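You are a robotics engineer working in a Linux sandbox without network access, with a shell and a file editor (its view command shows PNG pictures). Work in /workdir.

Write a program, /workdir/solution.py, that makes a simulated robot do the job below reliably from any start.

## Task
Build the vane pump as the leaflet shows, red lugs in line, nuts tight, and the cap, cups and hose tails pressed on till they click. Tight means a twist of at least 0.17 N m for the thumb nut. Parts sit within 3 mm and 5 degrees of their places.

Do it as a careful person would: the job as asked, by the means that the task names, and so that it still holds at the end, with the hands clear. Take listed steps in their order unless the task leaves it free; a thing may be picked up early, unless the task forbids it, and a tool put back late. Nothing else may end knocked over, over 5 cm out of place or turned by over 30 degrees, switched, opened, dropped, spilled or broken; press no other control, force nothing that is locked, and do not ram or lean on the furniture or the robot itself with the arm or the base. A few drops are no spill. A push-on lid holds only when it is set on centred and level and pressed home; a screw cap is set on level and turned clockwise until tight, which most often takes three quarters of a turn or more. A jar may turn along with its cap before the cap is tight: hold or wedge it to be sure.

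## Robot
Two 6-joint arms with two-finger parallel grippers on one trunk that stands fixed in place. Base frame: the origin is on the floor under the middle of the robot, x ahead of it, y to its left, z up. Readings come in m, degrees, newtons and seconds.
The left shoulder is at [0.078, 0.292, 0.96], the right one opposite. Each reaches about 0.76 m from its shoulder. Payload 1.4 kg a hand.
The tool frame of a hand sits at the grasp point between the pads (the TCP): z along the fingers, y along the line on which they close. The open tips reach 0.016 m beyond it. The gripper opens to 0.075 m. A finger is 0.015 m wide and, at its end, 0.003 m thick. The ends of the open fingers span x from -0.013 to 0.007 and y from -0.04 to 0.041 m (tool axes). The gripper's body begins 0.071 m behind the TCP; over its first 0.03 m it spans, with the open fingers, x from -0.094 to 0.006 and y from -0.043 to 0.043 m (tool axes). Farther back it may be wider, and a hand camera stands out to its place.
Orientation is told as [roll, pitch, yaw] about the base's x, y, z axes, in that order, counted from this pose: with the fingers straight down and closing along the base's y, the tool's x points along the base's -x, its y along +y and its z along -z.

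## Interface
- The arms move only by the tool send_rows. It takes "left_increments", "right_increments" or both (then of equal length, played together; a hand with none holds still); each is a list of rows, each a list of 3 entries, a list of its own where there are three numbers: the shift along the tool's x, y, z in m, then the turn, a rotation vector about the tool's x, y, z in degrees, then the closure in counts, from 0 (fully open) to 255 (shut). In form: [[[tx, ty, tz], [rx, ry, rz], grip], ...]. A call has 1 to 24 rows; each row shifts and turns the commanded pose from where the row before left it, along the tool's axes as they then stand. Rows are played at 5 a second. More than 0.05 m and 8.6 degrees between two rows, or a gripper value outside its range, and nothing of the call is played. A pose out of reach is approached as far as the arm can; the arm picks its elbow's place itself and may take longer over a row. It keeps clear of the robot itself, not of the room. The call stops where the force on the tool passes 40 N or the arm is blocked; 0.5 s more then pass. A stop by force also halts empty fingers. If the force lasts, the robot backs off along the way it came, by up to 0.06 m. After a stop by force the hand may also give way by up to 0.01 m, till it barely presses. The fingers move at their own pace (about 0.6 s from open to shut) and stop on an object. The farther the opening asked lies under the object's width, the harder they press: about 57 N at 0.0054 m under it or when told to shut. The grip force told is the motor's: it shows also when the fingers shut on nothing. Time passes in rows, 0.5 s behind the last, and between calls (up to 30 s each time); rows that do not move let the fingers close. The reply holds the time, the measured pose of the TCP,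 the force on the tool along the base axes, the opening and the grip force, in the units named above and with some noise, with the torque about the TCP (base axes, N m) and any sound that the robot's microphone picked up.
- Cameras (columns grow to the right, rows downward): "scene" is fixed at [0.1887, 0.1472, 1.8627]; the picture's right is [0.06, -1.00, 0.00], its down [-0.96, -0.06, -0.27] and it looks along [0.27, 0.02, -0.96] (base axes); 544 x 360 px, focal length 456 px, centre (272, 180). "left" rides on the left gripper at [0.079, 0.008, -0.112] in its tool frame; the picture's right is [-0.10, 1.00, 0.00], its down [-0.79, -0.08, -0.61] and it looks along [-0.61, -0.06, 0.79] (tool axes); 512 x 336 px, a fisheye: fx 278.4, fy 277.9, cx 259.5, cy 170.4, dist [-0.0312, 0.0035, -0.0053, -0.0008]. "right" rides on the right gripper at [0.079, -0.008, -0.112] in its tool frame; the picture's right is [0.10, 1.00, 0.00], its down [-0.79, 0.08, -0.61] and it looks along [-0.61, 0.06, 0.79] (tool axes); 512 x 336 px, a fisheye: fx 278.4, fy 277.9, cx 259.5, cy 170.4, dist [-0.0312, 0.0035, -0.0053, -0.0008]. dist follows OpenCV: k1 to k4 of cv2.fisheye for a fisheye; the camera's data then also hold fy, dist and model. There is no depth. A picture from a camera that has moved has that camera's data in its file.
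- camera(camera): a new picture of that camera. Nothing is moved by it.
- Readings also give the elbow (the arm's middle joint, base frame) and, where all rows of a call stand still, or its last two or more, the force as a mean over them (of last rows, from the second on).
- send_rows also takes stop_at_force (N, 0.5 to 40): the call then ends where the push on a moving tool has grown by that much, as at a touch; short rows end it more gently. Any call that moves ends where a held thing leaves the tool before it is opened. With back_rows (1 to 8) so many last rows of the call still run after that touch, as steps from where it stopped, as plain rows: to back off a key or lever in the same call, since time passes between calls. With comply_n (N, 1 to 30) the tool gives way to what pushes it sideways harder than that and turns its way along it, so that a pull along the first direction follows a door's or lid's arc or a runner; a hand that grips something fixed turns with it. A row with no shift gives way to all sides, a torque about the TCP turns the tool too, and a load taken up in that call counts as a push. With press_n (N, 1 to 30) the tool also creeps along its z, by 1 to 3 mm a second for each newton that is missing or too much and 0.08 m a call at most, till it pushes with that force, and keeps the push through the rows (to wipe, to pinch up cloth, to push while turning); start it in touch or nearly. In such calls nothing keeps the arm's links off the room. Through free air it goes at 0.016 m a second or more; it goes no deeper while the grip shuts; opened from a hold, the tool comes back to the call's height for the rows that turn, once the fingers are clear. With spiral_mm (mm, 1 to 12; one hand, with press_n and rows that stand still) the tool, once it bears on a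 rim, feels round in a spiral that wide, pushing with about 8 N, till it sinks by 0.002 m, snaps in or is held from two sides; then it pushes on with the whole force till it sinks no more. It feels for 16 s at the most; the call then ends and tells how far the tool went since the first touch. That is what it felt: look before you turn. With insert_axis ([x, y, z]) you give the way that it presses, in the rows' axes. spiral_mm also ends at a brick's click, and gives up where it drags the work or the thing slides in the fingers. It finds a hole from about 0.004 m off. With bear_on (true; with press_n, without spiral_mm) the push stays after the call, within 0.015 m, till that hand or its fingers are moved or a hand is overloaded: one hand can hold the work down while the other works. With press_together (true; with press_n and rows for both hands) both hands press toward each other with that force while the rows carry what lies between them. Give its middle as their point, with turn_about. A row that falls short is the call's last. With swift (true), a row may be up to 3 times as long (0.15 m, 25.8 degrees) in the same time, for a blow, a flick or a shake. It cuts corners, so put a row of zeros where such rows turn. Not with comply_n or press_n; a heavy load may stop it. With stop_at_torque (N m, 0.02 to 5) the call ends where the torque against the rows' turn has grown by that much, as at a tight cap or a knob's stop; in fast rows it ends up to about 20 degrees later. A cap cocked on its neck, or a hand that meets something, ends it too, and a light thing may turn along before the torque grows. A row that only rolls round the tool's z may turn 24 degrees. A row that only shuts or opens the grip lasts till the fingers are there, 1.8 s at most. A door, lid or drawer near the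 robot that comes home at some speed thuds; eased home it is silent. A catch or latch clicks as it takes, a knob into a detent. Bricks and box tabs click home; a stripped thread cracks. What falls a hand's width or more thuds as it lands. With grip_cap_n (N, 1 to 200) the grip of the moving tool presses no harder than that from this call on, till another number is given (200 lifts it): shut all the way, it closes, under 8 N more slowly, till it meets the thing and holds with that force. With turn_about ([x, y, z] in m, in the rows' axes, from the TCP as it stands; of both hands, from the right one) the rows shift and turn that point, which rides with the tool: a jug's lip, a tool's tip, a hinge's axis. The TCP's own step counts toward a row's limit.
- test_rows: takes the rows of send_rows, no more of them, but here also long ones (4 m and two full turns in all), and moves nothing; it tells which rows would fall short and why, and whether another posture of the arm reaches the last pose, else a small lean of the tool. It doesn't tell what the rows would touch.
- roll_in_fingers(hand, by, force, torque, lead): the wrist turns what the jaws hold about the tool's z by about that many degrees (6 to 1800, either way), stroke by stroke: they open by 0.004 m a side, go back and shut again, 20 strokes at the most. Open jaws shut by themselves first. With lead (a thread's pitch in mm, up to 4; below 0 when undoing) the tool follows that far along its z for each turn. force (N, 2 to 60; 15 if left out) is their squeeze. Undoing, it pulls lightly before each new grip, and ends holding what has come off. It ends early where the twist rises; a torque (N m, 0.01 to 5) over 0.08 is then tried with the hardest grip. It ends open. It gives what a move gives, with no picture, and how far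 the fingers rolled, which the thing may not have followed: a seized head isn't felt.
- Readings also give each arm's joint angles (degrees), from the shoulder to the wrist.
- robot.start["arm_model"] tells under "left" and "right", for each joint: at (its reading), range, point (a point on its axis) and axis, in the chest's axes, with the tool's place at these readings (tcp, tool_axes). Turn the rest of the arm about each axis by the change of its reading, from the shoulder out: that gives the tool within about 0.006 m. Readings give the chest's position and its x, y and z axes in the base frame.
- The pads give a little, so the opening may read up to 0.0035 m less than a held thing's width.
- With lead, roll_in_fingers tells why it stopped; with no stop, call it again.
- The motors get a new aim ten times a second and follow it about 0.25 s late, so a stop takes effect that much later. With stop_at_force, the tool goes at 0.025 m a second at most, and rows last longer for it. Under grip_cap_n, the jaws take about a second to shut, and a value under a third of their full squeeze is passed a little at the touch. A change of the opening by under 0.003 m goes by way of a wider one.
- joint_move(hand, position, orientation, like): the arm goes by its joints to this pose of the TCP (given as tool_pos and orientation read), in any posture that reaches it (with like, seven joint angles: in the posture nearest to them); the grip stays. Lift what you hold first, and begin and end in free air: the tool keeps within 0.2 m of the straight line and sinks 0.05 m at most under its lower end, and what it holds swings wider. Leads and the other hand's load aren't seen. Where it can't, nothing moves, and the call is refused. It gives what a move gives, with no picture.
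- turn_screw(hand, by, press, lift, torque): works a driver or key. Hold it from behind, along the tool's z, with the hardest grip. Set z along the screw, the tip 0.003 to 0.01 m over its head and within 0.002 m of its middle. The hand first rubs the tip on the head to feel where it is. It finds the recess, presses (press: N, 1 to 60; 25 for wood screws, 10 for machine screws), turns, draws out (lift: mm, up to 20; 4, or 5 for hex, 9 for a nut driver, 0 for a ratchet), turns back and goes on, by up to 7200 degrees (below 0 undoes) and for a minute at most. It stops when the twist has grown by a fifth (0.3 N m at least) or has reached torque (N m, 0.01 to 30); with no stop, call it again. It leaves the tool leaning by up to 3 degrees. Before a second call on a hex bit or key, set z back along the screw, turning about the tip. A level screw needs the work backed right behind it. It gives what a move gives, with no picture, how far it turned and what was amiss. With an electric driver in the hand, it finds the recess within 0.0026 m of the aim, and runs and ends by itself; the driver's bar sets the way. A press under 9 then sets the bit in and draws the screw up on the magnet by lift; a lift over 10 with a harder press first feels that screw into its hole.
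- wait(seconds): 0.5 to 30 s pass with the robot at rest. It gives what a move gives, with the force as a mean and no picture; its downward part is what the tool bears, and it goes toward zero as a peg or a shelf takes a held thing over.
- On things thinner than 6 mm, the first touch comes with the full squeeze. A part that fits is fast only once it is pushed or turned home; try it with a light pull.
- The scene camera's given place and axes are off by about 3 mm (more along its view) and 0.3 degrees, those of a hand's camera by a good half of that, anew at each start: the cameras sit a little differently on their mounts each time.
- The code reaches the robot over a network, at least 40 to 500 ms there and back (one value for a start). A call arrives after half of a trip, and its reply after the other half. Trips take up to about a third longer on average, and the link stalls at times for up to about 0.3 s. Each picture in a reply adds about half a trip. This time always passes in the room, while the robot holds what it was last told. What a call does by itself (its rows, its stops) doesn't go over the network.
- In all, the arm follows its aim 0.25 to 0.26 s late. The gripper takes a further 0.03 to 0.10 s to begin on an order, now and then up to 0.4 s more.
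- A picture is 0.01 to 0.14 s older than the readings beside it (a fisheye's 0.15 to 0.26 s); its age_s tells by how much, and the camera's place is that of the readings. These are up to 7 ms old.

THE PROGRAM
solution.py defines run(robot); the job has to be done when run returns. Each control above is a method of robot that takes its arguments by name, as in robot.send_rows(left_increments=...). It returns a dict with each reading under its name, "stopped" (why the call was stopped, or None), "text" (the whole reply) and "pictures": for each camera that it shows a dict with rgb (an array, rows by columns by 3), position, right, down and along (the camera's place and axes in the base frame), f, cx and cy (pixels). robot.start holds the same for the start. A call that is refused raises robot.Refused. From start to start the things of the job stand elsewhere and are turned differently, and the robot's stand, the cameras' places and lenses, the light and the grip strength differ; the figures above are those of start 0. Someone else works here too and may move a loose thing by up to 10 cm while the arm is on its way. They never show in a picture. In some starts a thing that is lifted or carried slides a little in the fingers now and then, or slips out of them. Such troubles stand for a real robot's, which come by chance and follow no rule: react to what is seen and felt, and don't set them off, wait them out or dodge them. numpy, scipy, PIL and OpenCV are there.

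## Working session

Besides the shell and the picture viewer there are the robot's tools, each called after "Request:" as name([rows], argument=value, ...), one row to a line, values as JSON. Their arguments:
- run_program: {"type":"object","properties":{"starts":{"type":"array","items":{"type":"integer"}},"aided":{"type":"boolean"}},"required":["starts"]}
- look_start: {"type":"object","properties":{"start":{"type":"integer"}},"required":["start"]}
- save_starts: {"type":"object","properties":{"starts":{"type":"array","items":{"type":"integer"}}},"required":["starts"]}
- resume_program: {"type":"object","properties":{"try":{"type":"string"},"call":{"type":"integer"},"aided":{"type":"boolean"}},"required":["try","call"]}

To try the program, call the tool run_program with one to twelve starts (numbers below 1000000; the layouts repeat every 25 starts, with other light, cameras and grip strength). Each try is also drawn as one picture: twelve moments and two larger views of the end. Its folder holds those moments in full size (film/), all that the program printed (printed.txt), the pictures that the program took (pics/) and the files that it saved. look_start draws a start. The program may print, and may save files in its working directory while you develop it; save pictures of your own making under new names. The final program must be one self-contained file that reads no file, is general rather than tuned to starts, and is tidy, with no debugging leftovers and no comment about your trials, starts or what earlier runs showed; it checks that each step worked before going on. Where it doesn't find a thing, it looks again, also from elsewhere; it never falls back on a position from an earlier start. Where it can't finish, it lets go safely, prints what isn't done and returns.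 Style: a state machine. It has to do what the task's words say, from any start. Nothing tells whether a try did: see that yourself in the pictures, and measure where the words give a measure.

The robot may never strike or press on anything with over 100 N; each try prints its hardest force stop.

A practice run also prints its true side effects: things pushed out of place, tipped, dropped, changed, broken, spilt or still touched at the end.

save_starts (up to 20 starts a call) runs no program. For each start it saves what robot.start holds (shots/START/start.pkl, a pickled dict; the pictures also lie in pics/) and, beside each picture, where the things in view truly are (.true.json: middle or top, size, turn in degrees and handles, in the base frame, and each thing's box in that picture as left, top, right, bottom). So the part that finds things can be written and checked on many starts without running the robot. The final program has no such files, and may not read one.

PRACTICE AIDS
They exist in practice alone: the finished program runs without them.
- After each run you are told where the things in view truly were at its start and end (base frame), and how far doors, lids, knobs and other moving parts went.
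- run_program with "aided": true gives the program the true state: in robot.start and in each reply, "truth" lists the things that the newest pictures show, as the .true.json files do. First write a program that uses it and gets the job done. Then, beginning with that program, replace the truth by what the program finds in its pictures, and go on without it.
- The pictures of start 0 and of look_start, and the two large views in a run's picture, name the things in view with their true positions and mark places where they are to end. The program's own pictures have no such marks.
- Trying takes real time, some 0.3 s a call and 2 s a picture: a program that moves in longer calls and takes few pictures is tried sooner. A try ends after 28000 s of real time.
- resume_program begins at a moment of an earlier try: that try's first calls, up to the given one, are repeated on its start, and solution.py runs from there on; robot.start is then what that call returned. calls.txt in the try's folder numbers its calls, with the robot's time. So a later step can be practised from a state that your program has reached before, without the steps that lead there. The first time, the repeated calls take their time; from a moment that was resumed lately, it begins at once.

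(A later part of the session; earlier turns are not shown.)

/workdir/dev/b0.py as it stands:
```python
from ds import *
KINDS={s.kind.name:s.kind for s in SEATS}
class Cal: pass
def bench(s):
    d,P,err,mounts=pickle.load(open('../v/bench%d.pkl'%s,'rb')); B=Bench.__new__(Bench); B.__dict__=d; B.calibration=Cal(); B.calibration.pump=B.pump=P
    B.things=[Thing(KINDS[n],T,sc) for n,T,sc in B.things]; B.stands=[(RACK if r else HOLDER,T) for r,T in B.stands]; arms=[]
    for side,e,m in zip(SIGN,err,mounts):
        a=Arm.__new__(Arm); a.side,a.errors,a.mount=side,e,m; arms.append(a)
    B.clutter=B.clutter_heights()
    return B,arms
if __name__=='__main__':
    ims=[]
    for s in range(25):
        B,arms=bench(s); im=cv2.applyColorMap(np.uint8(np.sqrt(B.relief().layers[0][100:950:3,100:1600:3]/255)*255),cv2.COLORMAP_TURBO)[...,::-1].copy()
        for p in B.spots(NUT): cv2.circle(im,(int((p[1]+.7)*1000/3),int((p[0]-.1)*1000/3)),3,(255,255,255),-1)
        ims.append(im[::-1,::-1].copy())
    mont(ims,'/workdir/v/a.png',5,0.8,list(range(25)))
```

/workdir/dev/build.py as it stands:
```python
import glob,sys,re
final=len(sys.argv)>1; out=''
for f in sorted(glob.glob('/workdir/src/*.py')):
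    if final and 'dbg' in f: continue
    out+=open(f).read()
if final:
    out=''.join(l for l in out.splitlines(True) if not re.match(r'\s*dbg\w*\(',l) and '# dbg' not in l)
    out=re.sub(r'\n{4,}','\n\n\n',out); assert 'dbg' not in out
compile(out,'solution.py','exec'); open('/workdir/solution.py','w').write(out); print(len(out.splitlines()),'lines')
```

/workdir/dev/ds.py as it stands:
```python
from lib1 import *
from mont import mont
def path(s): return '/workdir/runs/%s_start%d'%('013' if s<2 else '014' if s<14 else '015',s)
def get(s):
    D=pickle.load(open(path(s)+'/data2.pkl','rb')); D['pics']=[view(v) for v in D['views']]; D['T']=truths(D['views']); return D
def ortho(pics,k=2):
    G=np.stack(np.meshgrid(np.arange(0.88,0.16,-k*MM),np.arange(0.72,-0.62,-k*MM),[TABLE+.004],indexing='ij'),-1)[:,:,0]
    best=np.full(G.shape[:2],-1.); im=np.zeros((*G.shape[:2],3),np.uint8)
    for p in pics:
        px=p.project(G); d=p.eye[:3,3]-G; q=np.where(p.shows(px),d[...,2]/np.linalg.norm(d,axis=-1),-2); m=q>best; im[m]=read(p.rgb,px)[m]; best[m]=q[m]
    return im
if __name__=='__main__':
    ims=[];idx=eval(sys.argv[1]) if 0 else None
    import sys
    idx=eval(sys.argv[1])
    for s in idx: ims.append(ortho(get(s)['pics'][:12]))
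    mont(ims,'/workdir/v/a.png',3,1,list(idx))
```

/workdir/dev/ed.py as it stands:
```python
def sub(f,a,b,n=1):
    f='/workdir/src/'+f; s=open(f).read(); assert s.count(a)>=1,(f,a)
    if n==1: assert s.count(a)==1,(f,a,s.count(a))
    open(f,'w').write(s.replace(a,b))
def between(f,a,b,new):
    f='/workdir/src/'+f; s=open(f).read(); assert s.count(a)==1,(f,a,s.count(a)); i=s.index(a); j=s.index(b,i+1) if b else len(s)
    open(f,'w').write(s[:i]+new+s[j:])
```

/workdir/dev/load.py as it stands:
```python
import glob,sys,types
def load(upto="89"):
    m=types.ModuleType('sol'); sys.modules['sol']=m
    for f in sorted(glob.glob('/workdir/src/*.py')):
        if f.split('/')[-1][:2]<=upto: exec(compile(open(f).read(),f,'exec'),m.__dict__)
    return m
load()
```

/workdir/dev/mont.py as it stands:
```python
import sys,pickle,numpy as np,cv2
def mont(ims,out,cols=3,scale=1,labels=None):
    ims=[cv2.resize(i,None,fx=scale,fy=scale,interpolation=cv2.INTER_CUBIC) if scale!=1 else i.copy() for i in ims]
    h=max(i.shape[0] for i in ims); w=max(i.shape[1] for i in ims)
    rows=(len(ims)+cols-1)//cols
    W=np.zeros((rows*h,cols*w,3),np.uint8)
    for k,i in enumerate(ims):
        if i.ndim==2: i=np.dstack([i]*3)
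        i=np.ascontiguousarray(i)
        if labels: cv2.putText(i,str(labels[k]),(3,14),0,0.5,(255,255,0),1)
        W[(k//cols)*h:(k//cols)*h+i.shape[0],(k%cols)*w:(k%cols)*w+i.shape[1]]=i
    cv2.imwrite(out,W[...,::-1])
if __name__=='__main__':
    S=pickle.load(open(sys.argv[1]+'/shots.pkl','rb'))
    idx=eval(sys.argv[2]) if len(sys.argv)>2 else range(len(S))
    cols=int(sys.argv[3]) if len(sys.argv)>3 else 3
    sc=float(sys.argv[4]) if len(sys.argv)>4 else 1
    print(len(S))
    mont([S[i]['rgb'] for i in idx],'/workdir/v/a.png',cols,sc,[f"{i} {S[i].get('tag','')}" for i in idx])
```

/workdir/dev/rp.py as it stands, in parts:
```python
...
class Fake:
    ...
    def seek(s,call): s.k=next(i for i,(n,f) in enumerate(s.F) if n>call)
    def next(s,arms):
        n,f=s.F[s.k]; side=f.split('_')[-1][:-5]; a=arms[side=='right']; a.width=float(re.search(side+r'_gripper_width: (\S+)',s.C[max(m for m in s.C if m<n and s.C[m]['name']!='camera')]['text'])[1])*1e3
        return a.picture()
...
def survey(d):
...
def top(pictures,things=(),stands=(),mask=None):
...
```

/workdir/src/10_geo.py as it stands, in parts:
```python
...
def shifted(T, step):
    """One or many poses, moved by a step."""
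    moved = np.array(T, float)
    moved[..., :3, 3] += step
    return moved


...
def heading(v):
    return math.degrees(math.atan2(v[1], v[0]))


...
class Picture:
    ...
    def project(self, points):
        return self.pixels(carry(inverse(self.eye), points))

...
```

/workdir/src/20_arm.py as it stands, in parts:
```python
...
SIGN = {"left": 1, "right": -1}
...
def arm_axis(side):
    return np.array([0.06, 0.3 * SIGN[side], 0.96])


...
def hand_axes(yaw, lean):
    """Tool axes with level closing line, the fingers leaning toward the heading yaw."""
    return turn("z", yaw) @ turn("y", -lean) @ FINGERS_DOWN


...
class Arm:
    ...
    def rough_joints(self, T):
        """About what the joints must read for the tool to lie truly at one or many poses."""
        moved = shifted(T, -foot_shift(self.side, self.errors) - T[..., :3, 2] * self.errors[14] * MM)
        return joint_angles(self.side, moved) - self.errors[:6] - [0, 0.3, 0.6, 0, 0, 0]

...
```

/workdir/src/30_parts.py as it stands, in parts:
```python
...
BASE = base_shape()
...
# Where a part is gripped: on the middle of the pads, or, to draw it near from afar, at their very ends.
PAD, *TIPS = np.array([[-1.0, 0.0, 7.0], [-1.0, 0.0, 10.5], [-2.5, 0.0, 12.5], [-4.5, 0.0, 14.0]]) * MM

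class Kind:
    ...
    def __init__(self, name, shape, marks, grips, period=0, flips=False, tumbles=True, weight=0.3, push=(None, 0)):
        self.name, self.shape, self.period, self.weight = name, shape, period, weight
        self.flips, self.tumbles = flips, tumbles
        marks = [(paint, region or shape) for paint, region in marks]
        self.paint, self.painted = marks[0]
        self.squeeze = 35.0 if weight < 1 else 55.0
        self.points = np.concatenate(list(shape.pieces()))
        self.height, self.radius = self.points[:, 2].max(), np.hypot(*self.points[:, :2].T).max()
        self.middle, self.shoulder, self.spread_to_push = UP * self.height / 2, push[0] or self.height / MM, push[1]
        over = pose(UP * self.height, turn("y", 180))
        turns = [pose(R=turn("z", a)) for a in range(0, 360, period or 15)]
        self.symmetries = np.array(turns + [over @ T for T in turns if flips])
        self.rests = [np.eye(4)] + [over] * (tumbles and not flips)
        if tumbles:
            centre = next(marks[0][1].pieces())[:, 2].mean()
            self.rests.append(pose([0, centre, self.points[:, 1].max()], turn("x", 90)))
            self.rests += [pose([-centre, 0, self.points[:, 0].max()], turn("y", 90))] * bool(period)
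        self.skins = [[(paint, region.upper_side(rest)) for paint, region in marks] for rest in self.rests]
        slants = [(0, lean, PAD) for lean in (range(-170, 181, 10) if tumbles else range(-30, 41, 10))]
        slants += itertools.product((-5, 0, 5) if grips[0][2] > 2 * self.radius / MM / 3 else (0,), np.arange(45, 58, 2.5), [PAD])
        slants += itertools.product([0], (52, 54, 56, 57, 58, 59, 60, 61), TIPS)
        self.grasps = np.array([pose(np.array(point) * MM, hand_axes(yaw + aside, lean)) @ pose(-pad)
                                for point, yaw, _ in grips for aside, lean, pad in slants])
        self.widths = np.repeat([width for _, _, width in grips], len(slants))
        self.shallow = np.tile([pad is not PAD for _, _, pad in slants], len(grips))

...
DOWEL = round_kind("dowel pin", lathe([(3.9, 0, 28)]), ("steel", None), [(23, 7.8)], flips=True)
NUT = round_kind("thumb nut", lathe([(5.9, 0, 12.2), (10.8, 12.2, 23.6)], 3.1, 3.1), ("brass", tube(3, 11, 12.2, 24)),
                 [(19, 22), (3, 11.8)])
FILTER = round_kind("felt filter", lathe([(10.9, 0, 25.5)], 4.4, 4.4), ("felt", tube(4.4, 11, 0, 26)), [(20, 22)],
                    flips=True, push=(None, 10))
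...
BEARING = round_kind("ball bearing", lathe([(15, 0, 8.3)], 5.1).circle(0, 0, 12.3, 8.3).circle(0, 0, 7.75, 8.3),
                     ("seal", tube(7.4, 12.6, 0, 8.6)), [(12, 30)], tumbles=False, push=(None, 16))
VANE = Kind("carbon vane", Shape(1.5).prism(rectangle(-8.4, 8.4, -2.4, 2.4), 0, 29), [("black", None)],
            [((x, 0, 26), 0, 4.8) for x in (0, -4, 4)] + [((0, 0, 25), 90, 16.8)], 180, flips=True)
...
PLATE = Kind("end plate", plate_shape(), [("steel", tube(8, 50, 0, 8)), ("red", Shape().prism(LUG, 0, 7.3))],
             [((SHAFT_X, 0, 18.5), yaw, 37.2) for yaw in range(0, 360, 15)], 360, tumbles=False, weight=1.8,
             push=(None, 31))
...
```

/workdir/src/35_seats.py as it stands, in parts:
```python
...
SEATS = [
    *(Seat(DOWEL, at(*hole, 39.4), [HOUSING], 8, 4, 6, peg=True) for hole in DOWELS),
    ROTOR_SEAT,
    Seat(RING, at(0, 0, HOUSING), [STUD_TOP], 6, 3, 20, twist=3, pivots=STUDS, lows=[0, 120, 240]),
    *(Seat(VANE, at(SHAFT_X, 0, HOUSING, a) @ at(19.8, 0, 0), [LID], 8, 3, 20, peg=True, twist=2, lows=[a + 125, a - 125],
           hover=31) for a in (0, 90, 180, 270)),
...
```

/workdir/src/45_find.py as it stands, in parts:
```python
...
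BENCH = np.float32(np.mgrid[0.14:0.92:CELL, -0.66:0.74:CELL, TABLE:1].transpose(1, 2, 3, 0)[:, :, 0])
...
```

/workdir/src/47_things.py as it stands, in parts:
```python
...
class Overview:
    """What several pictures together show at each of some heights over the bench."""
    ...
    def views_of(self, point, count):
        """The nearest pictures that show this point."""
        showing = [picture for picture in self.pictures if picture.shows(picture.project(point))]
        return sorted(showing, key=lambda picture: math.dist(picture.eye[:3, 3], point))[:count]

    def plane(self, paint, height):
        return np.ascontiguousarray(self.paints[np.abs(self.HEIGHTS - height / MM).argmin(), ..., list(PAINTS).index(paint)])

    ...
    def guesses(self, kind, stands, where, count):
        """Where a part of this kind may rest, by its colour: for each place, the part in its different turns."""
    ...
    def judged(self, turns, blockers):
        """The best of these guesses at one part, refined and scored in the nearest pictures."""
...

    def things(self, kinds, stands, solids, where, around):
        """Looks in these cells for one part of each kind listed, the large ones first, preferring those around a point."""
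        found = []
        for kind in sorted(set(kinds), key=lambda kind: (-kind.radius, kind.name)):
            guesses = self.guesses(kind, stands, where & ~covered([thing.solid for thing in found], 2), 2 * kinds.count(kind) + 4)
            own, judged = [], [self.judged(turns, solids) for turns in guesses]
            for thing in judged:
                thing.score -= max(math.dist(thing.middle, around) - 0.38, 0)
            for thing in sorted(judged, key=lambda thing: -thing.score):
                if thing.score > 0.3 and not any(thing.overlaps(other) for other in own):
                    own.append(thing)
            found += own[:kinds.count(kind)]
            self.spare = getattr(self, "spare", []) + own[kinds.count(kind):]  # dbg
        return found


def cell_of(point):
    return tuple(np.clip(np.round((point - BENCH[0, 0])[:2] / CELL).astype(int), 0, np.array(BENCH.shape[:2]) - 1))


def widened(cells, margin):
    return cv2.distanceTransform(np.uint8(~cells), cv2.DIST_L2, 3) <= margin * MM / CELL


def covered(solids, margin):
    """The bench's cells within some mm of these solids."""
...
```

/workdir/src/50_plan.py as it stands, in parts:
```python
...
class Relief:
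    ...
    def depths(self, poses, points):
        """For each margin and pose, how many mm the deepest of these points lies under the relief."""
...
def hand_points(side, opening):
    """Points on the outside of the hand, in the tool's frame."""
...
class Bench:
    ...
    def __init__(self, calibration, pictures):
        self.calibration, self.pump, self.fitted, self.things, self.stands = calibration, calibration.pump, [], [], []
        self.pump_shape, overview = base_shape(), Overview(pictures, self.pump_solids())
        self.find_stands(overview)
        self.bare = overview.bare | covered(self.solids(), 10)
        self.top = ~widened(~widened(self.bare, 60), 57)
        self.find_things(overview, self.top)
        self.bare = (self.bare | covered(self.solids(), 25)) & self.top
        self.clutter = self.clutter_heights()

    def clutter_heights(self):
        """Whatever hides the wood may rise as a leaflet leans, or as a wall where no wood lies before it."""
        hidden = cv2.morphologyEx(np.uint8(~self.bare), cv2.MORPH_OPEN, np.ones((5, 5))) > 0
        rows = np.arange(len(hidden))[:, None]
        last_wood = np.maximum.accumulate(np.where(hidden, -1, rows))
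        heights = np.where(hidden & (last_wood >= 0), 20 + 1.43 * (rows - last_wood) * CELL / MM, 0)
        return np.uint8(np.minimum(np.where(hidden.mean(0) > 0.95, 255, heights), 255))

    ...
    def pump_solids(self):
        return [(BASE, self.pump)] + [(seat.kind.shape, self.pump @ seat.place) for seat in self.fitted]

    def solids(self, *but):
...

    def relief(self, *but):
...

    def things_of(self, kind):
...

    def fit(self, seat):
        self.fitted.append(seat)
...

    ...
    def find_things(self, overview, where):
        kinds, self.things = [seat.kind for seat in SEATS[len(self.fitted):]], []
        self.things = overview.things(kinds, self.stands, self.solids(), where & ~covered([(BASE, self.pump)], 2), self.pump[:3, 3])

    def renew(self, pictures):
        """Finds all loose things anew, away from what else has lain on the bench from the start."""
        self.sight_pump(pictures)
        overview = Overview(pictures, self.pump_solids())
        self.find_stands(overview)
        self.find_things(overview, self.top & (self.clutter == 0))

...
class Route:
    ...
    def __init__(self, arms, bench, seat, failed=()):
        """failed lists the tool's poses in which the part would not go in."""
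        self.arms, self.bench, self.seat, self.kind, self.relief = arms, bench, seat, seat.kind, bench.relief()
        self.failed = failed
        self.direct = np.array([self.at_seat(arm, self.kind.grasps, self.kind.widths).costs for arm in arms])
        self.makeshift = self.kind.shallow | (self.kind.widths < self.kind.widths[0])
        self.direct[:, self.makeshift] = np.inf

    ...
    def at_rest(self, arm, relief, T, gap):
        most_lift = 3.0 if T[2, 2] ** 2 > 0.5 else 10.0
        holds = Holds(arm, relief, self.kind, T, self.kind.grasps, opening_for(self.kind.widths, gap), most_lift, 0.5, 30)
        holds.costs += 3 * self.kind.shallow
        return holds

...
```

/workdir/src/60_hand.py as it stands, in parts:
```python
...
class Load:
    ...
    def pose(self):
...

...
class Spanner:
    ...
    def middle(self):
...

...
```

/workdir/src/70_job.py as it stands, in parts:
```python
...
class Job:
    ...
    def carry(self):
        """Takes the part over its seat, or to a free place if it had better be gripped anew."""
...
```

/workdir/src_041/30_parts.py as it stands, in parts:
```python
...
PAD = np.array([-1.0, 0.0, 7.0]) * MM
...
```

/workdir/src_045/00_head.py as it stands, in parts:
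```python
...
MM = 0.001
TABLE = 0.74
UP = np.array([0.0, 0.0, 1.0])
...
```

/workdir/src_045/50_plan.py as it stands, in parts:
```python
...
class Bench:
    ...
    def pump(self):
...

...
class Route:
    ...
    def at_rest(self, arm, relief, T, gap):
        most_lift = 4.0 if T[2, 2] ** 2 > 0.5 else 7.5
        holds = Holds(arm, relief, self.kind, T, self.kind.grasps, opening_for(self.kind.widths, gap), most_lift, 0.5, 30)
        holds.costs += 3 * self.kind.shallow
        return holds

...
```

```bash
cd /workdir/dev && cat > t.py <<'EOF'
from b0 import *
np.set_printoptions(linewidth=220,suppress=True,precision=1)
for s,kind in ((16,FILTER),(1,PLATE),(12,BEARING),(16,DOWEL),(22,NUT)):
    B,arms=bench(s); t=max(B.things_of(kind),key=lambda t:min(math.dist(t.middle[:2],arm_axis(c)[:2]) for c in SIGN)); a=arms[int(t.middle[1]<0)]; rel=B.relief(t)
    face=heading(t.middle-arm_axis(a.side)); print(s,kind.name,t.middle*1e3,math.dist(t.middle[:2],arm_axis(a.side)[:2]),a.errors[[14,15,16,17,9]])
    g0=kind.grasps[0]@pose(PAD); w=kind.widths[0]
    for lean in (50,54,56,58,60,62,64):
        row=[]
        for pad in (PAD,*TIPS):
            T=pose(carry(t.pose,g0[:3,3]),hand_axes(face,lean))@pose(-pad); need=rel.depths(T[None],hand_points(a.side,int(w+8)))[0,0]+1
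            T=shifted(T,UP*max(need,0)*MM); row.append('need %5.1f q %s'%(need,a.rough_joints(T)[1:4]))
        print('  ',lean,*row)
EOF
python t.py
```

```text
16 felt filter [ 774.8 -422.1  753. ] 0.7251728128122897 [-0.3 -1.5 -1.5 -0.2  2.9]
   50 need   4.2 q [86.4 21.7 23.5] need  10.2 q [85.5 21.7 24.4] need  10.1 q [85.5 21.7 24.4] need   2.7 q [86.4 21.7 23.5]
   54 need  15.4 q [86.5 21.7 19.4] need  21.1 q [85.6 21.7 20.3] need  21.1 q [85.6 21.7 20.3] need  13.9 q [86.5 21.7 19.4]
   56 need  21.0 q [86.5 21.7 17.4] need  26.5 q [85.7 21.7 18.2] need  26.6 q [85.7 21.7 18.2] need  19.5 q [86.6 21.7 17.3]
   58 need  26.7 q [86.6 21.7 15.3] need  31.9 q [85.8 21.7 16.1] need  32.1 q [85.8 21.7 16.1] need  25.1 q [86.7 21.7 15.2]
   60 need  32.3 q [86.7 21.7 13.2] need  29.4 q [86.2 23.1 12.3] need  37.6 q [82.7 28.4 10.5] need  30.7 q [81.9 31.8  7.9]
   62 need  37.9 q [83.7 28.2  7.7] need  36.2 q [81.4 32.8  5.3] need  43.0 q [79.2 35.9  4.5] need  44.1 q [78.  38.4  3.2]
   64 need  35.6 q [81.3 35.2  1. ] need  41.9 q [78.7 38.9  0.1] need  48.4 q [76.8 41.3 -0.5] need  49.6 q [75.8 43.3 -1.5]
1 end plate [792.4 325.  750.5] 0.7327862445706158 [-4.5 -5.2 -3.7 -1.7  3.6]
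   50 need  -7.5 q [85.8 23.1 17.1] need  -9.7 q [85.6 23.1 17.4] need  -9.9 q [85.6 23.1 17.4] need  -9.3 q [85.6 23.1 17.3]
   54 need  -7.6 q [87.1 23.1 11.8] need  -9.6 q [86.9 23.1 12.1] need  -9.6 q [86.9 23.1 12.1] need  -8.9 q [87.  23.1 12. ]
   56 need  -4.3 q [87.8 23.1  9.2] need  -6.2 q [87.6 23.1  9.4] need  -6.1 q [87.6 23.1  9.4] need  -5.3 q [87.7 23.1  9.3]
   58 need   1.6 q [88.3 23.1  6.6] need  -0.2 q [88.3 23.1  6.7] need  -0.0 q [86.9 25.9  5.2] need   0.9 q [84.8 30.4  2.9]
   60 need   7.5 q [86.8 26.3  2.9] need   5.8 q [84.2 31.7  0.1] need   6.1 q [82.5 35.1 -1.6] need   7.0 q [81.2 37.8 -3. ]
   62 need  13.4 q [82.7 34.9 -3.7] need  11.7 q [81.  38.5 -5.5] need  12.1 q [79.8 41.1 -6.8] need  13.2 q [78.7 43.2 -7.9]
   64 need  19.2 q [80.1 40.6 -8.7] need  17.6 q [ 78.7  43.6 -10.3] need  18.1 q [ 77.6  45.7 -11.4] need  19.2 q [ 76.8  47.5 -12.3]
12 ball bearing [ 757.1 -185.3  744.8] 0.7065001114646905 [-2.4 -3.4 -2.4 -0.3  3.2]
   50 need  10.5 q [80.2 33.7 12.2] need   8.2 q [78.6 36.9 10.6] need   8.1 q [77.3 39.6  9.2] need  -2.9 q [77.2 41.8  7. ]
   54 need  20.5 q [74.2 46.4  1.5] need  18.4 q [73.1 48.6  0.4] need  18.5 q [72.2 50.4 -0.5] need  -2.4 q [73.8 51.8 -3.5]
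   56 need  25.5 q [72.1 51.  -3. ] need  23.6 q [71.1 53.  -4. ] need  23.7 q [70.3 54.6 -4.8] need   1.1 q [72.6 55.7 -8.1]
   58 need  30.5 q [70.3 54.9 -7.1] need  28.7 q [69.4 56.8 -8.1] need  28.9 q [68.7 58.3 -8.8] need   7.3 q [ 70.9  59.2 -12.1]
   60 need  35.5 q [ 68.8  58.4 -11.1] need  33.7 q [ 68.   60.1 -12. ] need  34.0 q [ 67.3  61.5 -12.7] need  13.5 q [ 69.5  62.4 -15.8]
   62 need  40.4 q [ 67.5  61.5 -14.9] need  38.8 q [ 66.7  63.2 -15.8] need  39.2 q [ 66.1  64.5 -16.5] need  40.2 q [ 65.5  65.6 -17.1]
   64 need  47.1 q [ 66.2  64.3 -18.4] need  43.8 q [ 65.7  65.9 -19.4] need  44.3 q [ 65.1  67.1 -20.1] need  45.4 q [ 64.5  68.2 -20.7]
16 dowel pin [643.5 -40.2 753.7] 0.6387302469142165 [-0.3 -1.5 -1.5 -0.2  2.9]
   50 need  43.5 q [59.6 66.1  5.9] need  45.6 q [58.5 67.2  5.8] need  45.5 q [57.9 68.5  5.2] need  51.2 q [56.8 69.4  5.4]
   54 need  51.3 q [56.9 72.4 -1.7] need  49.2 q [56.3 73.7 -2.4] need  54.0 q [55.2 74.6 -2.2] need  54.7 q [54.7 75.6 -2.7]
   56 need  53.0 q [56.1 75.3 -5.7] need  51.1 q [55.4 76.5 -6.3] need  55.7 q [54.4 77.4 -6.2] need  56.5 q [53.9 78.4 -6.7]
   58 need  54.8 q [55.3 77.9 -9.7] need  53.0 q [ 54.7  79.1 -10.3] need  57.4 q [ 53.7  80.  -10.1] need  58.3 q [ 53.2  81.  -10.6]
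   60 need  56.6 q [ 54.8  80.3 -13.5] need  58.9 q [ 53.7  81.5 -13.5] need  59.2 q [ 53.2  82.4 -14. ] need  60.1 q [ 52.7  83.3 -14.5]
   62 need  59.0 q [ 54.2  82.6 -17.2] need  60.6 q [ 53.2  83.7 -17.4] need  60.9 q [ 52.7  84.7 -17.8] need  62.0 q [ 52.3  85.5 -18.3]
   64 need  63.4 q [ 53.6  84.7 -20.6] need  62.3 q [ 52.9  85.8 -21.2] need  62.7 q [ 52.5  86.8 -21.6] need  63.9 q [ 52.1  87.6 -22. ]
22 thumb nut [676.3  15.5 751.1] 0.6788195778105676 [-4.  -3.3 -2.4 -0.1  3.8]
   50 need  82.6 q [64.8 46.9 15.7] need  80.7 q [63.8 48.8 14.8] need  80.5 q [62.9 50.6 14. ] need  81.1 q [62.  52.3 13.1]
   54 need  93.1 q [60.4 55.8  7.3] need  91.0 q [59.5 57.5  6.5] need  91.1 q [58.7 58.9  5.8] need  91.6 q [58.1 60.3  5.1]
   56 need  98.4 q [58.6 59.4  3.4] need  96.4 q [57.7 61.1  2.6] need  96.5 q [57.  62.4  2. ] need  96.8 q [56.4 63.7  1.3]
   58 need 103.6 q [57.  62.8 -0.3] need 101.8 q [56.2 64.3 -1. ] need 102.0 q [55.5 65.6 -1.6] need 102.0 q [55.  66.8 -2.3]
   60 need 108.8 q [55.6 65.8 -3.9] need 107.1 q [54.8 67.3 -4.6] need 107.4 q [54.1 68.5 -5.2] need 108.4 q [53.6 69.6 -5.7]
   62 need 114.1 q [54.3 68.5 -7.4] need 112.4 q [53.5 70.  -8.1] need 112.8 q [52.9 71.2 -8.6] need 113.9 q [52.4 72.2 -9.1]
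   64 need 121.0 q [ 53.   71.  -10.6] need 117.7 q [ 52.4  72.5 -11.5] need 118.2 q [ 51.8  73.6 -12. ] need 119.3 q [ 51.3  74.6 -12.5]
```

```bash
cd /workdir/dev && cat > t.py <<'EOF'
from b0 import *
np.set_printoptions(linewidth=220,suppress=True,precision=1)
B,arms=bench(16); kind=FILTER; a=arms[1]
t=max(B.things_of(kind),key=lambda t:t.middle[0]); print([(x.kind.name,x.middle[:2]*1e3) for x in B.things if math.dist(x.middle,t.middle)<.3],[(T[:2,3]*1e3,heading(T[:,0])) for s,T in B.stands])
B.things=[t]; rel=B.relief(t); face=heading(t.middle-arm_axis(a.side)); print(face)
for lean in (54,56,57,58,59,60,61,62):
  for pad in TIPS[1:]:
    row=[]
    for aside in (-20,-10,0,10,20):
        T=pose(carry(t.pose,[0,0,.022]),hand_axes(face+aside,lean))@pose(-pad); need=rel.depths(T[None],hand_points(a.side,30))[0,0]+1
        T=shifted(T,UP*max(need,0)*MM); row.append('need %5.1f q2 %.0f/%.0f |'%(need,a.rough_joints(T)[2],a.rough_joints(shifted(T,UP*.03))[2]))
    print('  ',lean,*row)
EOF
python t.py; ls ../shots | head -30
```

```text
[('bearing cap', array([ 717.2, -241.2])), ('filter cup', array([ 649.6, -308.7])), ('filter cup', array([ 622.4, -369.3])), ('ball bearing', array([ 676.7, -393.4])), ('felt filter', array([ 774.8, -422.1])), ('red hose tail', array([ 578.8, -258.2])), ('dowel pin', array([ 561. , -214.1]))] [(array([364.6, 231.3]), 15.648814729740508), (array([ 460.3, -325.5]), 0.7200355547756744)]
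-9.691974718822287
   54 need -12.8 q2 22/22 | need -12.8 q2 22/22 | need -12.8 q2 22/22 | need -12.8 q2 22/22 | need -12.8 q2 22/22 |
   54 need -12.0 q2 22/22 | need -12.0 q2 22/22 | need -12.0 q2 22/22 | need -12.0 q2 22/22 | need -12.0 q2 22/22 |
   56 need  -9.3 q2 22/22 | need  -9.3 q2 22/22 | need  -9.3 q2 22/22 | need  -9.3 q2 22/22 | need  -9.3 q2 22/22 |
   56 need  -8.5 q2 22/22 | need  -8.5 q2 22/22 | need  -8.5 q2 22/22 | need  -8.5 q2 22/22 | need  -8.5 q2 22/22 |
   57 need  -6.2 q2 22/22 | need  -6.2 q2 22/22 | need  -6.2 q2 22/22 | need  -6.2 q2 22/22 | need  -6.2 q2 22/22 |
   57 need  -5.4 q2 22/22 | need  -5.4 q2 22/22 | need  -5.4 q2 22/22 | need  -5.4 q2 22/22 | need  -5.4 q2 22/22 |
   58 need  -3.2 q2 22/22 | need  -3.2 q2 22/22 | need  -3.2 q2 22/22 | need  -3.2 q2 22/22 | need  -3.2 q2 22/22 |
   58 need  -2.3 q2 22/22 | need  -2.3 q2 22/22 | need  -2.3 q2 22/22 | need  -2.3 q2 22/22 | need  -2.3 q2 22/22 |
   59 need  -0.2 q2 22/22 | need  -0.2 q2 22/22 | need  -0.2 q2 22/22 | need  -0.2 q2 22/22 | need  -0.2 q2 22/22 |
   59 need   0.8 q2 22/22 | need   0.8 q2 22/22 | need   0.8 q2 25/27 | need   0.8 q2 22/22 | need   0.8 q2 22/22 |
   60 need   2.9 q2 22/22 | need   2.9 q2 22/22 | need   2.9 q2 26/28 | need   2.9 q2 22/22 | need   2.9 q2 22/22 |
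   60 need   3.9 q2 22/22 | need   3.9 q2 25/27 | need   3.9 q2 30/32 | need   3.9 q2 25/27 | need   3.9 q2 22/22 |
   61 need   5.9 q2 22/22 | need   5.9 q2 26/28 | need   5.9 q2 31/33 | need   5.9 q2 26/28 | need   5.9 q2 22/22 |
   61 need   6.9 q2 22/22 | need   6.9 q2 30/32 | need   6.9 q2 34/35 | need   6.9 q2 30/32 | need   6.9 q2 22/22 |
   62 need   8.9 q2 22/22 | need   8.9 q2 31/32 | need   8.9 q2 35/36 | need   8.9 q2 31/32 | need   8.9 q2 22/22 |
   62 need  10.0 q2 22/22 | need  10.0 q2 34/35 | need  10.0 q2 37/38 | need  10.0 q2 34/35 | need  10.0 q2 22/22 |
0
1
10
11
12
13
14
15
16
17
18
19
2
20
21
22
23
24
3
4
5
6
7
8
9
```

```bash
cd /workdir/dev && python - <<'EOF'
from ed import *
sub('30_parts.py',"[-2.5, 0.0, 12.5], [-4.5, 0.0, 14.0]]","[-3.5, 0.0, 13.0], [-6.5, 0.0, 15.4]]")
sub('50_plan.py',"most_lift = 3.0 if","most_lift = 4.0 if")
sub('50_plan.py',"holds.costs += 3 * self.kind.shallow","holds.costs += self.kind.shallow")
sub('30_parts.py',"self.shallow = np.tile([pad is not PAD for _, _, pad in slants], len(grips))","self.shallow = np.tile([math.dist(pad, PAD) / MM * 0.7 for _, _, pad in slants], len(grips))")
sub('50_plan.py',"self.makeshift = self.kind.shallow | (","self.makeshift = (self.kind.shallow > 0) | (")
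EOF
python b2.py '[16,1,12]' | grep -v fingertips | sed 's/push-[a-z0-9]* //g'; python rp.py 045 '[(29,247,7)]'
```

```text
16 8s pinR52[9.0+2.5] vanL10[0.2+inf]> vanR29[0.3+4.4] vanL50[2.7+9.5] vanL10[0.4+inf]> vanR40[0.7+6.0] (45:90) (40:130) (30:90) cupR50[1.4+4.2]> filR59[18.6+2.8]> filR20[0.1+0.7] push-red29
1 6s vanL29[0.6+9.2] plaL59[14.9+inf]> plaL29[0.4+0.7] (40:100) (45:100) (30:80) cupL57[5.5+3.8] push-red29
12 4s (25:130) (0:140) (30:100) push-blu29
   pump 0.75/1247 [-0.1 -0.3 -0.1 -0.3 -0.3 -3.2]
29 12 plat(668,333)r0/0.51 cap(395,8)r0/0.61 cup(598,-257)r0/0.64 cup(719,-428)r0/0.63 bear(350,-338)r0/0.70 filt(619,-391)r0/0.73 filt(702,-119)r0/0.57 nut(403,-183)r0/0.72 nut(365,-270)r0/0.63 nut(716,-344)r1/0.42 tail(497,-471)r2/0.55 tail(454,-457)r0/0.50
```

```bash
cd /workdir/dev && cat > t.py <<'EOF'
from rp import *
r,arms,B,P=survey('/workdir/runs/045_start29'); B.fitted=[]; [B.fit(x) for x in SEATS[:7]]; r.seek(247); P=[r.next(arms) for _ in range(12)]
O=Overview(P,B.pump_solids()); where=B.top&(B.clutter==0)&~covered([(BASE,B.pump)],2); c=cell_of(np.array([.366,-.084,TABLE])); print(where[c],B.top[c],B.clutter[c])
for h in (8,17,27): print(h,(O.plane('black',h*MM)[c[0]-5:c[0]+6,c[1]-5:c[1]+6]*9.9).astype(int))
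for turns in O.guesses(VANE,B.stands,where,6):
    t=O.judged(turns,B.solids()); print(turns[0].middle*1e3,turns[0].rest,'->',t.middle*1e3,'%.2f'%t.score)
ims=[]
for p in O.views_of(np.array([.366,-.084,TABLE+.015]),4):
    u=p.project(np.array([.366,-.084,TABLE+.015])).astype(int); ims.append(cv2.resize(cv2.getRectSubPix(p.rgb,(90,90),tuple(map(float,u))),None,fx=3,fy=3))
mont(ims,'/workdir/v/a.png',4,1)
EOF
python t.py; grep -n "truth" ../runs/045_start29/log.txt | head -3 | cut -c1-600
```

```text
True True 0
8 [[0 0 0 0 1 0 0 0 0 0 0]
 [0 0 0 0 0 0 0 0 0 0 0]
 [0 0 0 0 0 0 0 0 0 0 0]
 [0 0 0 0 0 0 0 0 0 0 0]
 [0 0 0 0 0 2 2 0 0 0 0]
 [1 0 0 1 4 5 5 4 1 0 0]
 [1 1 1 2 3 5 5 5 3 0 0]
 [1 2 2 2 2 3 4 4 3 1 0]
 [1 2 2 2 1 1 1 2 3 3 0]
 [1 1 1 1 0 0 0 0 1 3 0]
 [0 0 0 0 0 0 0 0 0 0 0]]
17 [[0 0 0 0 0 0 1 0 0 0 0]
 [0 0 0 0 0 0 0 1 1 0 0]
 [0 0 0 0 0 0 0 0 1 1 0]
 [0 0 0 0 0 0 0 0 1 0 0]
 [0 0 0 0 2 4 4 2 2 2 1]
 [0 0 1 2 5 5 5 5 3 3 1]
 [0 0 1 2 3 5 5 6 5 2 2]
 [0 0 1 2 2 2 4 4 4 2 1]
 [0 0 0 1 1 1 1 1 3 3 0]
 [0 0 0 0 0 0 0 0 0 0 0]
 [0 0 0 0 0 0 0 0 0 0 0]]
27 [[0 0 0 0 0 0 0 0 0 0 0]
 [0 0 0 0 0 0 0 0 0 0 1]
 [0 0 0 0 0 0 0 0 0 0 1]
 [0 0 0 0 1 2 1 0 0 1 1]
 [0 0 0 1 4 5 5 2 2 2 2]
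 [0 0 0 1 3 6 6 5 2 2 1]
 [0 0 0 0 0 3 6 7 5 1 1]
 [0 0 0 0 0 0 1 5 6 2 0]
 [0 0 0 0 0 0 0 0 2 0 0]
 [0 0 0 0 0 0 0 0 0 0 0]
 [0 0 0 0 0 0 0 0 0 0 0]]
[495.3 181.8 762.5] 0 -> [495.3 181.8 762.5] 0.08
[485.8 212.4 762.5] 0 -> [482.6 215.1 761.8] 0.08
[476.2 242.9 762.5] 0 -> [473.7 243.6 762.3] 0.08
[466.7 273.5 762.5] 0 -> [466.7 273.5 762.5] 0.00
[437.5 620.  754.5] 0 -> [444.6 623.4 755.8] 0.32
[435.  562.5 754.5] 0 -> [438.2 567.5 755.8] 0.36
[505.  617.5 754.5] 0 -> [512.5 623.1 756.6] 0.29
[435.  505.  754.5] 0 -> [438.9 509.  755.8] 0.25
[505.  560.  754.5] 0 -> [507.6 564.6 755.5] 0.32
[500.  505.  754.5] 0 -> [504.6 504.5 755.1] 0.27
[387.5  17.5 742.4] 1 -> [387.5  17.5 742.4] 0.00
[437.5 632.5 742.4] 1 -> [444.2 633.7 743.2] 0.35
[437.5 575.  742.4] 1 -> [441.3 571.5 742.4] 0.16
[520.  625.  742.4] 1 -> [516.2 627.9 741.9] 0.18
[660.  340.  742.4] 1 -> [660.  340.  742.4] 0.00
[460.  635.  742.4] 1 -> [458.9 638.3 742.8] 0.24
[437.5 625.  748.4] 2 -> [440.9 624.3 748.8] 0.22
[502.5 625.  748.4] 2 -> [504.8 624.9 748.9] 0.22
[510.  560.  748.4] 2 -> [508.8 564.  748.6] 0.20
[392.5  22.5 748.4] 2 -> [392.5  22.5 748.4] 0.00
[435.  507.5 748.4] 2 -> [436.1 507.9 748.5] 0.20
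[435.  567.5 748.4] 2 -> [436.3 565.8 748.4] 0.20
280:   truth [('carbon vane', [528.0, -53.0, 833.0], 9), ('carbon vane', [526.0, -55.0, 820.0], 0), ('carbon vane', [477.0, 236.0, 763.0], 1), ('carbon vane', [476.0, 236.0, 796.0], 1), ('carbon vane', [547.0, -34.0, 807.0], 0), ('carbon vane', [526.0, -55.0, 807.0], 0), ('carbon vane', [568.0, -55.0, 807.0], 0), ('carbon vane', [366.0, -84.0, 755.0], 0)]
284:   truth [('carbon vane', [528.0, -53.0, 833.0], 9), ('carbon vane', [526.0, -55.0, 820.0], 0), ('carbon vane', [477.0, 236.0, 763.0], 1), ('carbon vane', [476.0, 236.0, 796.0], 1), ('carbon vane', [526.0, -55.0, 807.0], 0), ('carbon vane', [547.0, -34.0, 807.0], 0), ('carbon vane', [568.0, -55.0, 807.0], 0), ('carbon vane', [366.0, -84.0, 755.0], 0)]
288:   truth [('carbon vane', [528.0, -53.0, 833.0], 9), ('carbon vane', [526.0, -55.0, 820.0], 0), ('carbon vane', [477.0, 236.0, 763.0], 1), ('carbon vane', [476.0, 236.0, 796.0], 1), ('carbon vane', [547.0, -34.0, 807.0], 0), ('carbon vane', [526.0, -55.0, 807.0], 0), ('carbon vane', [568.0, -55.0, 807.0], 0), ('carbon vane', [366.0, -84.0, 755.0], 0)]
```

View /workdir/v/a.png

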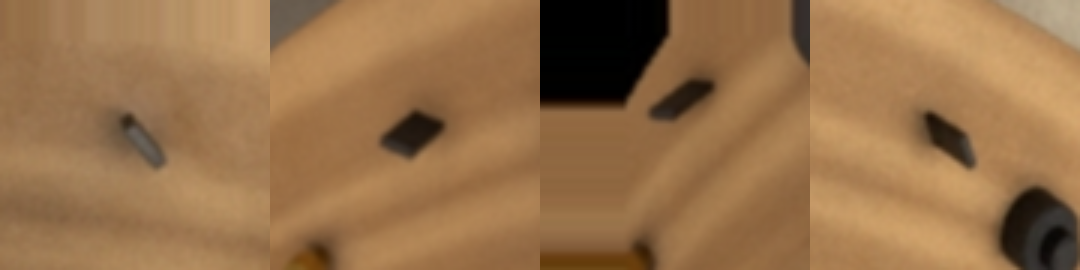

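```bash
cd /workdir/dev && python - <<'EOF'
from ed import *
f='47_things.py'
sub(f,'''    def things(self, kinds, stands, solids, where, around):
        """Looks in these cells for one part of each kind listed, the large ones first, preferring those around a point."""''','''    def things(self, kinds, stands, solids, where):
        """Looks for one part of each kind listed, the large ones first; where tells how likely each cell is to hold any."""''')
sub(f,"where & ~covered([thing.solid","where * ~covered([thing.solid")
sub(f,"thing.score -= max(math.dist(thing.middle, around) - 0.38, 0)","thing.score -= 0.3 * (1 - where[cell_of(thing.middle)])")
f='50_plan.py'
sub(f,'''        self.find_things(overview, self.top)
        self.bare = (self.bare | covered(self.solids(), 25)) & self.top
        self.clutter = self.clutter_heights()
''','''        self.find_things(overview, self.top)
        self.bare = (self.bare | covered(self.solids(), 25)) & self.top
        self.clutter = self.clutter_heights()
        self.foreign = widened(~self.bare, 15) & (len(self.things) == len(SEATS))
''')
sub(f,'''        self.things = overview.things(kinds, self.stands, self.solids(), where & ~covered([(BASE, self.pump)], 2), self.pump[:3, 3])
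''','''        nearness = np.clip(1 - (np.linalg.norm(BENCH - self.pump[:3, 3], axis=-1) - 0.38) / 0.3, 0.3, 1)
        self.things = overview.things(kinds, self.stands, self.solids(), where * nearness * ~covered([(BASE, self.pump)], 2))
''')
sub(f,"self.find_things(overview, self.top & (self.clutter == 0))","self.find_things(overview, (self.top & (self.clutter == 0)) * np.where(self.foreign, 0.4, 1))")
EOF
cat d3.py; python rp.py 045 '[(29,247,7)]'
```

```text
from ds import *
import sys
CNT={RING:1,PLATE:1,ROTOR:1,CAP:1,CUP:2,BEARING:1,FILTER:2,NUT:3,BLUE_TAIL:1,RED_TAIL:1,VANE:4,DOWEL:2}
for s in eval(sys.argv[1]):
    D=get(s); t0=time.time(); O=Overview(D['pics'],[(BASE,D['pump'])]); H,R=pickle.load(open('../v/stands%d.pkl'%s,'rb')); st=[(HOLDER,H),(RACK,R)]; t1=time.time()
    B=[(BASE,D['pump'])]+[(a.shape,T) for a,T in st]
    pump=covered(B[:1],0); top=~widened(~widened(O.bare|covered(B,5),60),57)
    L=O.things([k for k,n in CNT.items() for _ in range(n)],st,B,top&~pump,D["pump"][:3,3])
    def tag(th):
        kind=th.kind; TT=[t for t in D['T'] if t['name']==kind.name]; s='%s%.2f%s'%(kind.name.split()[-1 if 'tail' not in kind.name else 0][:3],th.score,'' if not th.rest else 'R%d'%th.rest)
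        t=min(TT,key=lambda t:math.dist(t['centre'],th.middle),default=None); d=math.dist(t['centre'],th.middle)*1e3 if t else 99
        if d>11: return s+('?' if len(TT)<CNT[kind] else 'X')+'(%d,%d)'%tuple(th.middle[:2]*1e3)
        y=wrap(heading(th.pose[:,0])-t['yaw']-90*(kind in(RING,PLATE)),kind.period) if kind.period else 0
        return s+(' YAW%d'%y if abs(y)>4 else '')+('' if (t['tilt']>20)==(th.rest>0) else 'TILT')
    print(s,len(L),'%.0f+%.0fs'%(t1-t0,time.time()-t1),' '.join(tag(t) for t in L if t.score<0.5 or t.rest or 'X' in tag(t) or 'Y' in tag(t) or 'T' in tag(t) or '?' in tag(t) and t.kind not in (CUP,CAP)),'|| spare',' '.join(tag(t) for t in O.spare if t.score>.35))
    pickle.dump(([(t.kind.name,t.pose) for t in L],O.bare,top),open('../v/things%d.pkl'%s,'wb'))
   pump 0.75/1247 [-0.1 -0.3 -0.1 -0.3 -0.3 -3.2]
29 13 plat(668,333)r0/0.51 cap(395,8)r0/0.61 cup(598,-257)r0/0.64 cup(717,-427)r0/0.62 bear(350,-338)r0/0.70 filt(619,-391)r0/0.73 filt(702,-119)r0/0.57 nut(403,-183)r0/0.72 nut(365,-270)r0/0.63 nut(716,-344)r1/0.42 tail(497,-471)r2/0.55 tail(454,-457)r0/0.50 vane(366,-81)r0/0.47
```

```bash
cd /workdir/dev && sed -i 's/top&~pump,D\["pump"\]\[:3,3\])/(top\&~pump)*np.clip(1-(np.linalg.norm(BENCH-D["pump"][:3,3],axis=-1)-.38)\/.3,.3,1))/' d3.py && (python d3.py 'range(0,25,2)' > ../v/b2a.txt & python d3.py 'range(1,25,2)' > ../v/b2b.txt; wait; cat ../v/b2a.txt ../v/b2b.txt | cut -c1-200); cd .. && python dev/build.py
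```

```text
0 20 4+21s nut0.66R2 || spare 
2 20 4+23s cup0.49?(520,-361) || spare 
4 20 4+23s blu0.54R2 || spare 
6 20 4+23s  || spare 
8 20 4+20s  || spare 
10 20 4+19s  || spare 
12 20 3+21s bea0.49 red0.48 || spare 
14 20 4+26s cup0.44?(363,-311) red0.47 || spare pin0.45X(358,252)
16 20 4+25s bea0.42 || spare 
18 20 4+21s red0.59?(513,-438) || spare 
20 20 3+23s pin0.47 || spare 
22 20 4+24s  || spare 
24 20 3+18s red0.54?(541,-146) || spare pin0.39X(671,-147)
1 20 4+22s red0.47 van0.39 || spare 
3 20 4+21s red0.55?(259,-279) || spare 
5 20 4+22s  || spare 
7 20 4+19s  || spare 
9 20 3+20s  || spare 
11 20 4+22s  || spare 
13 20 4+23s  || spare 
15 20 4+26s blu0.49 van0.74 YAW4 || spare 
17 20 4+25s  || spare 
19 20 4+22s red0.49 van0.50 || spare 
21 20 4+21s  || spare cap0.38R2X(181,-235) pin0.38R1X(194,-303)
23 20 3+20s nut0.57R1 van0.49 || spare 
2487 lines
```

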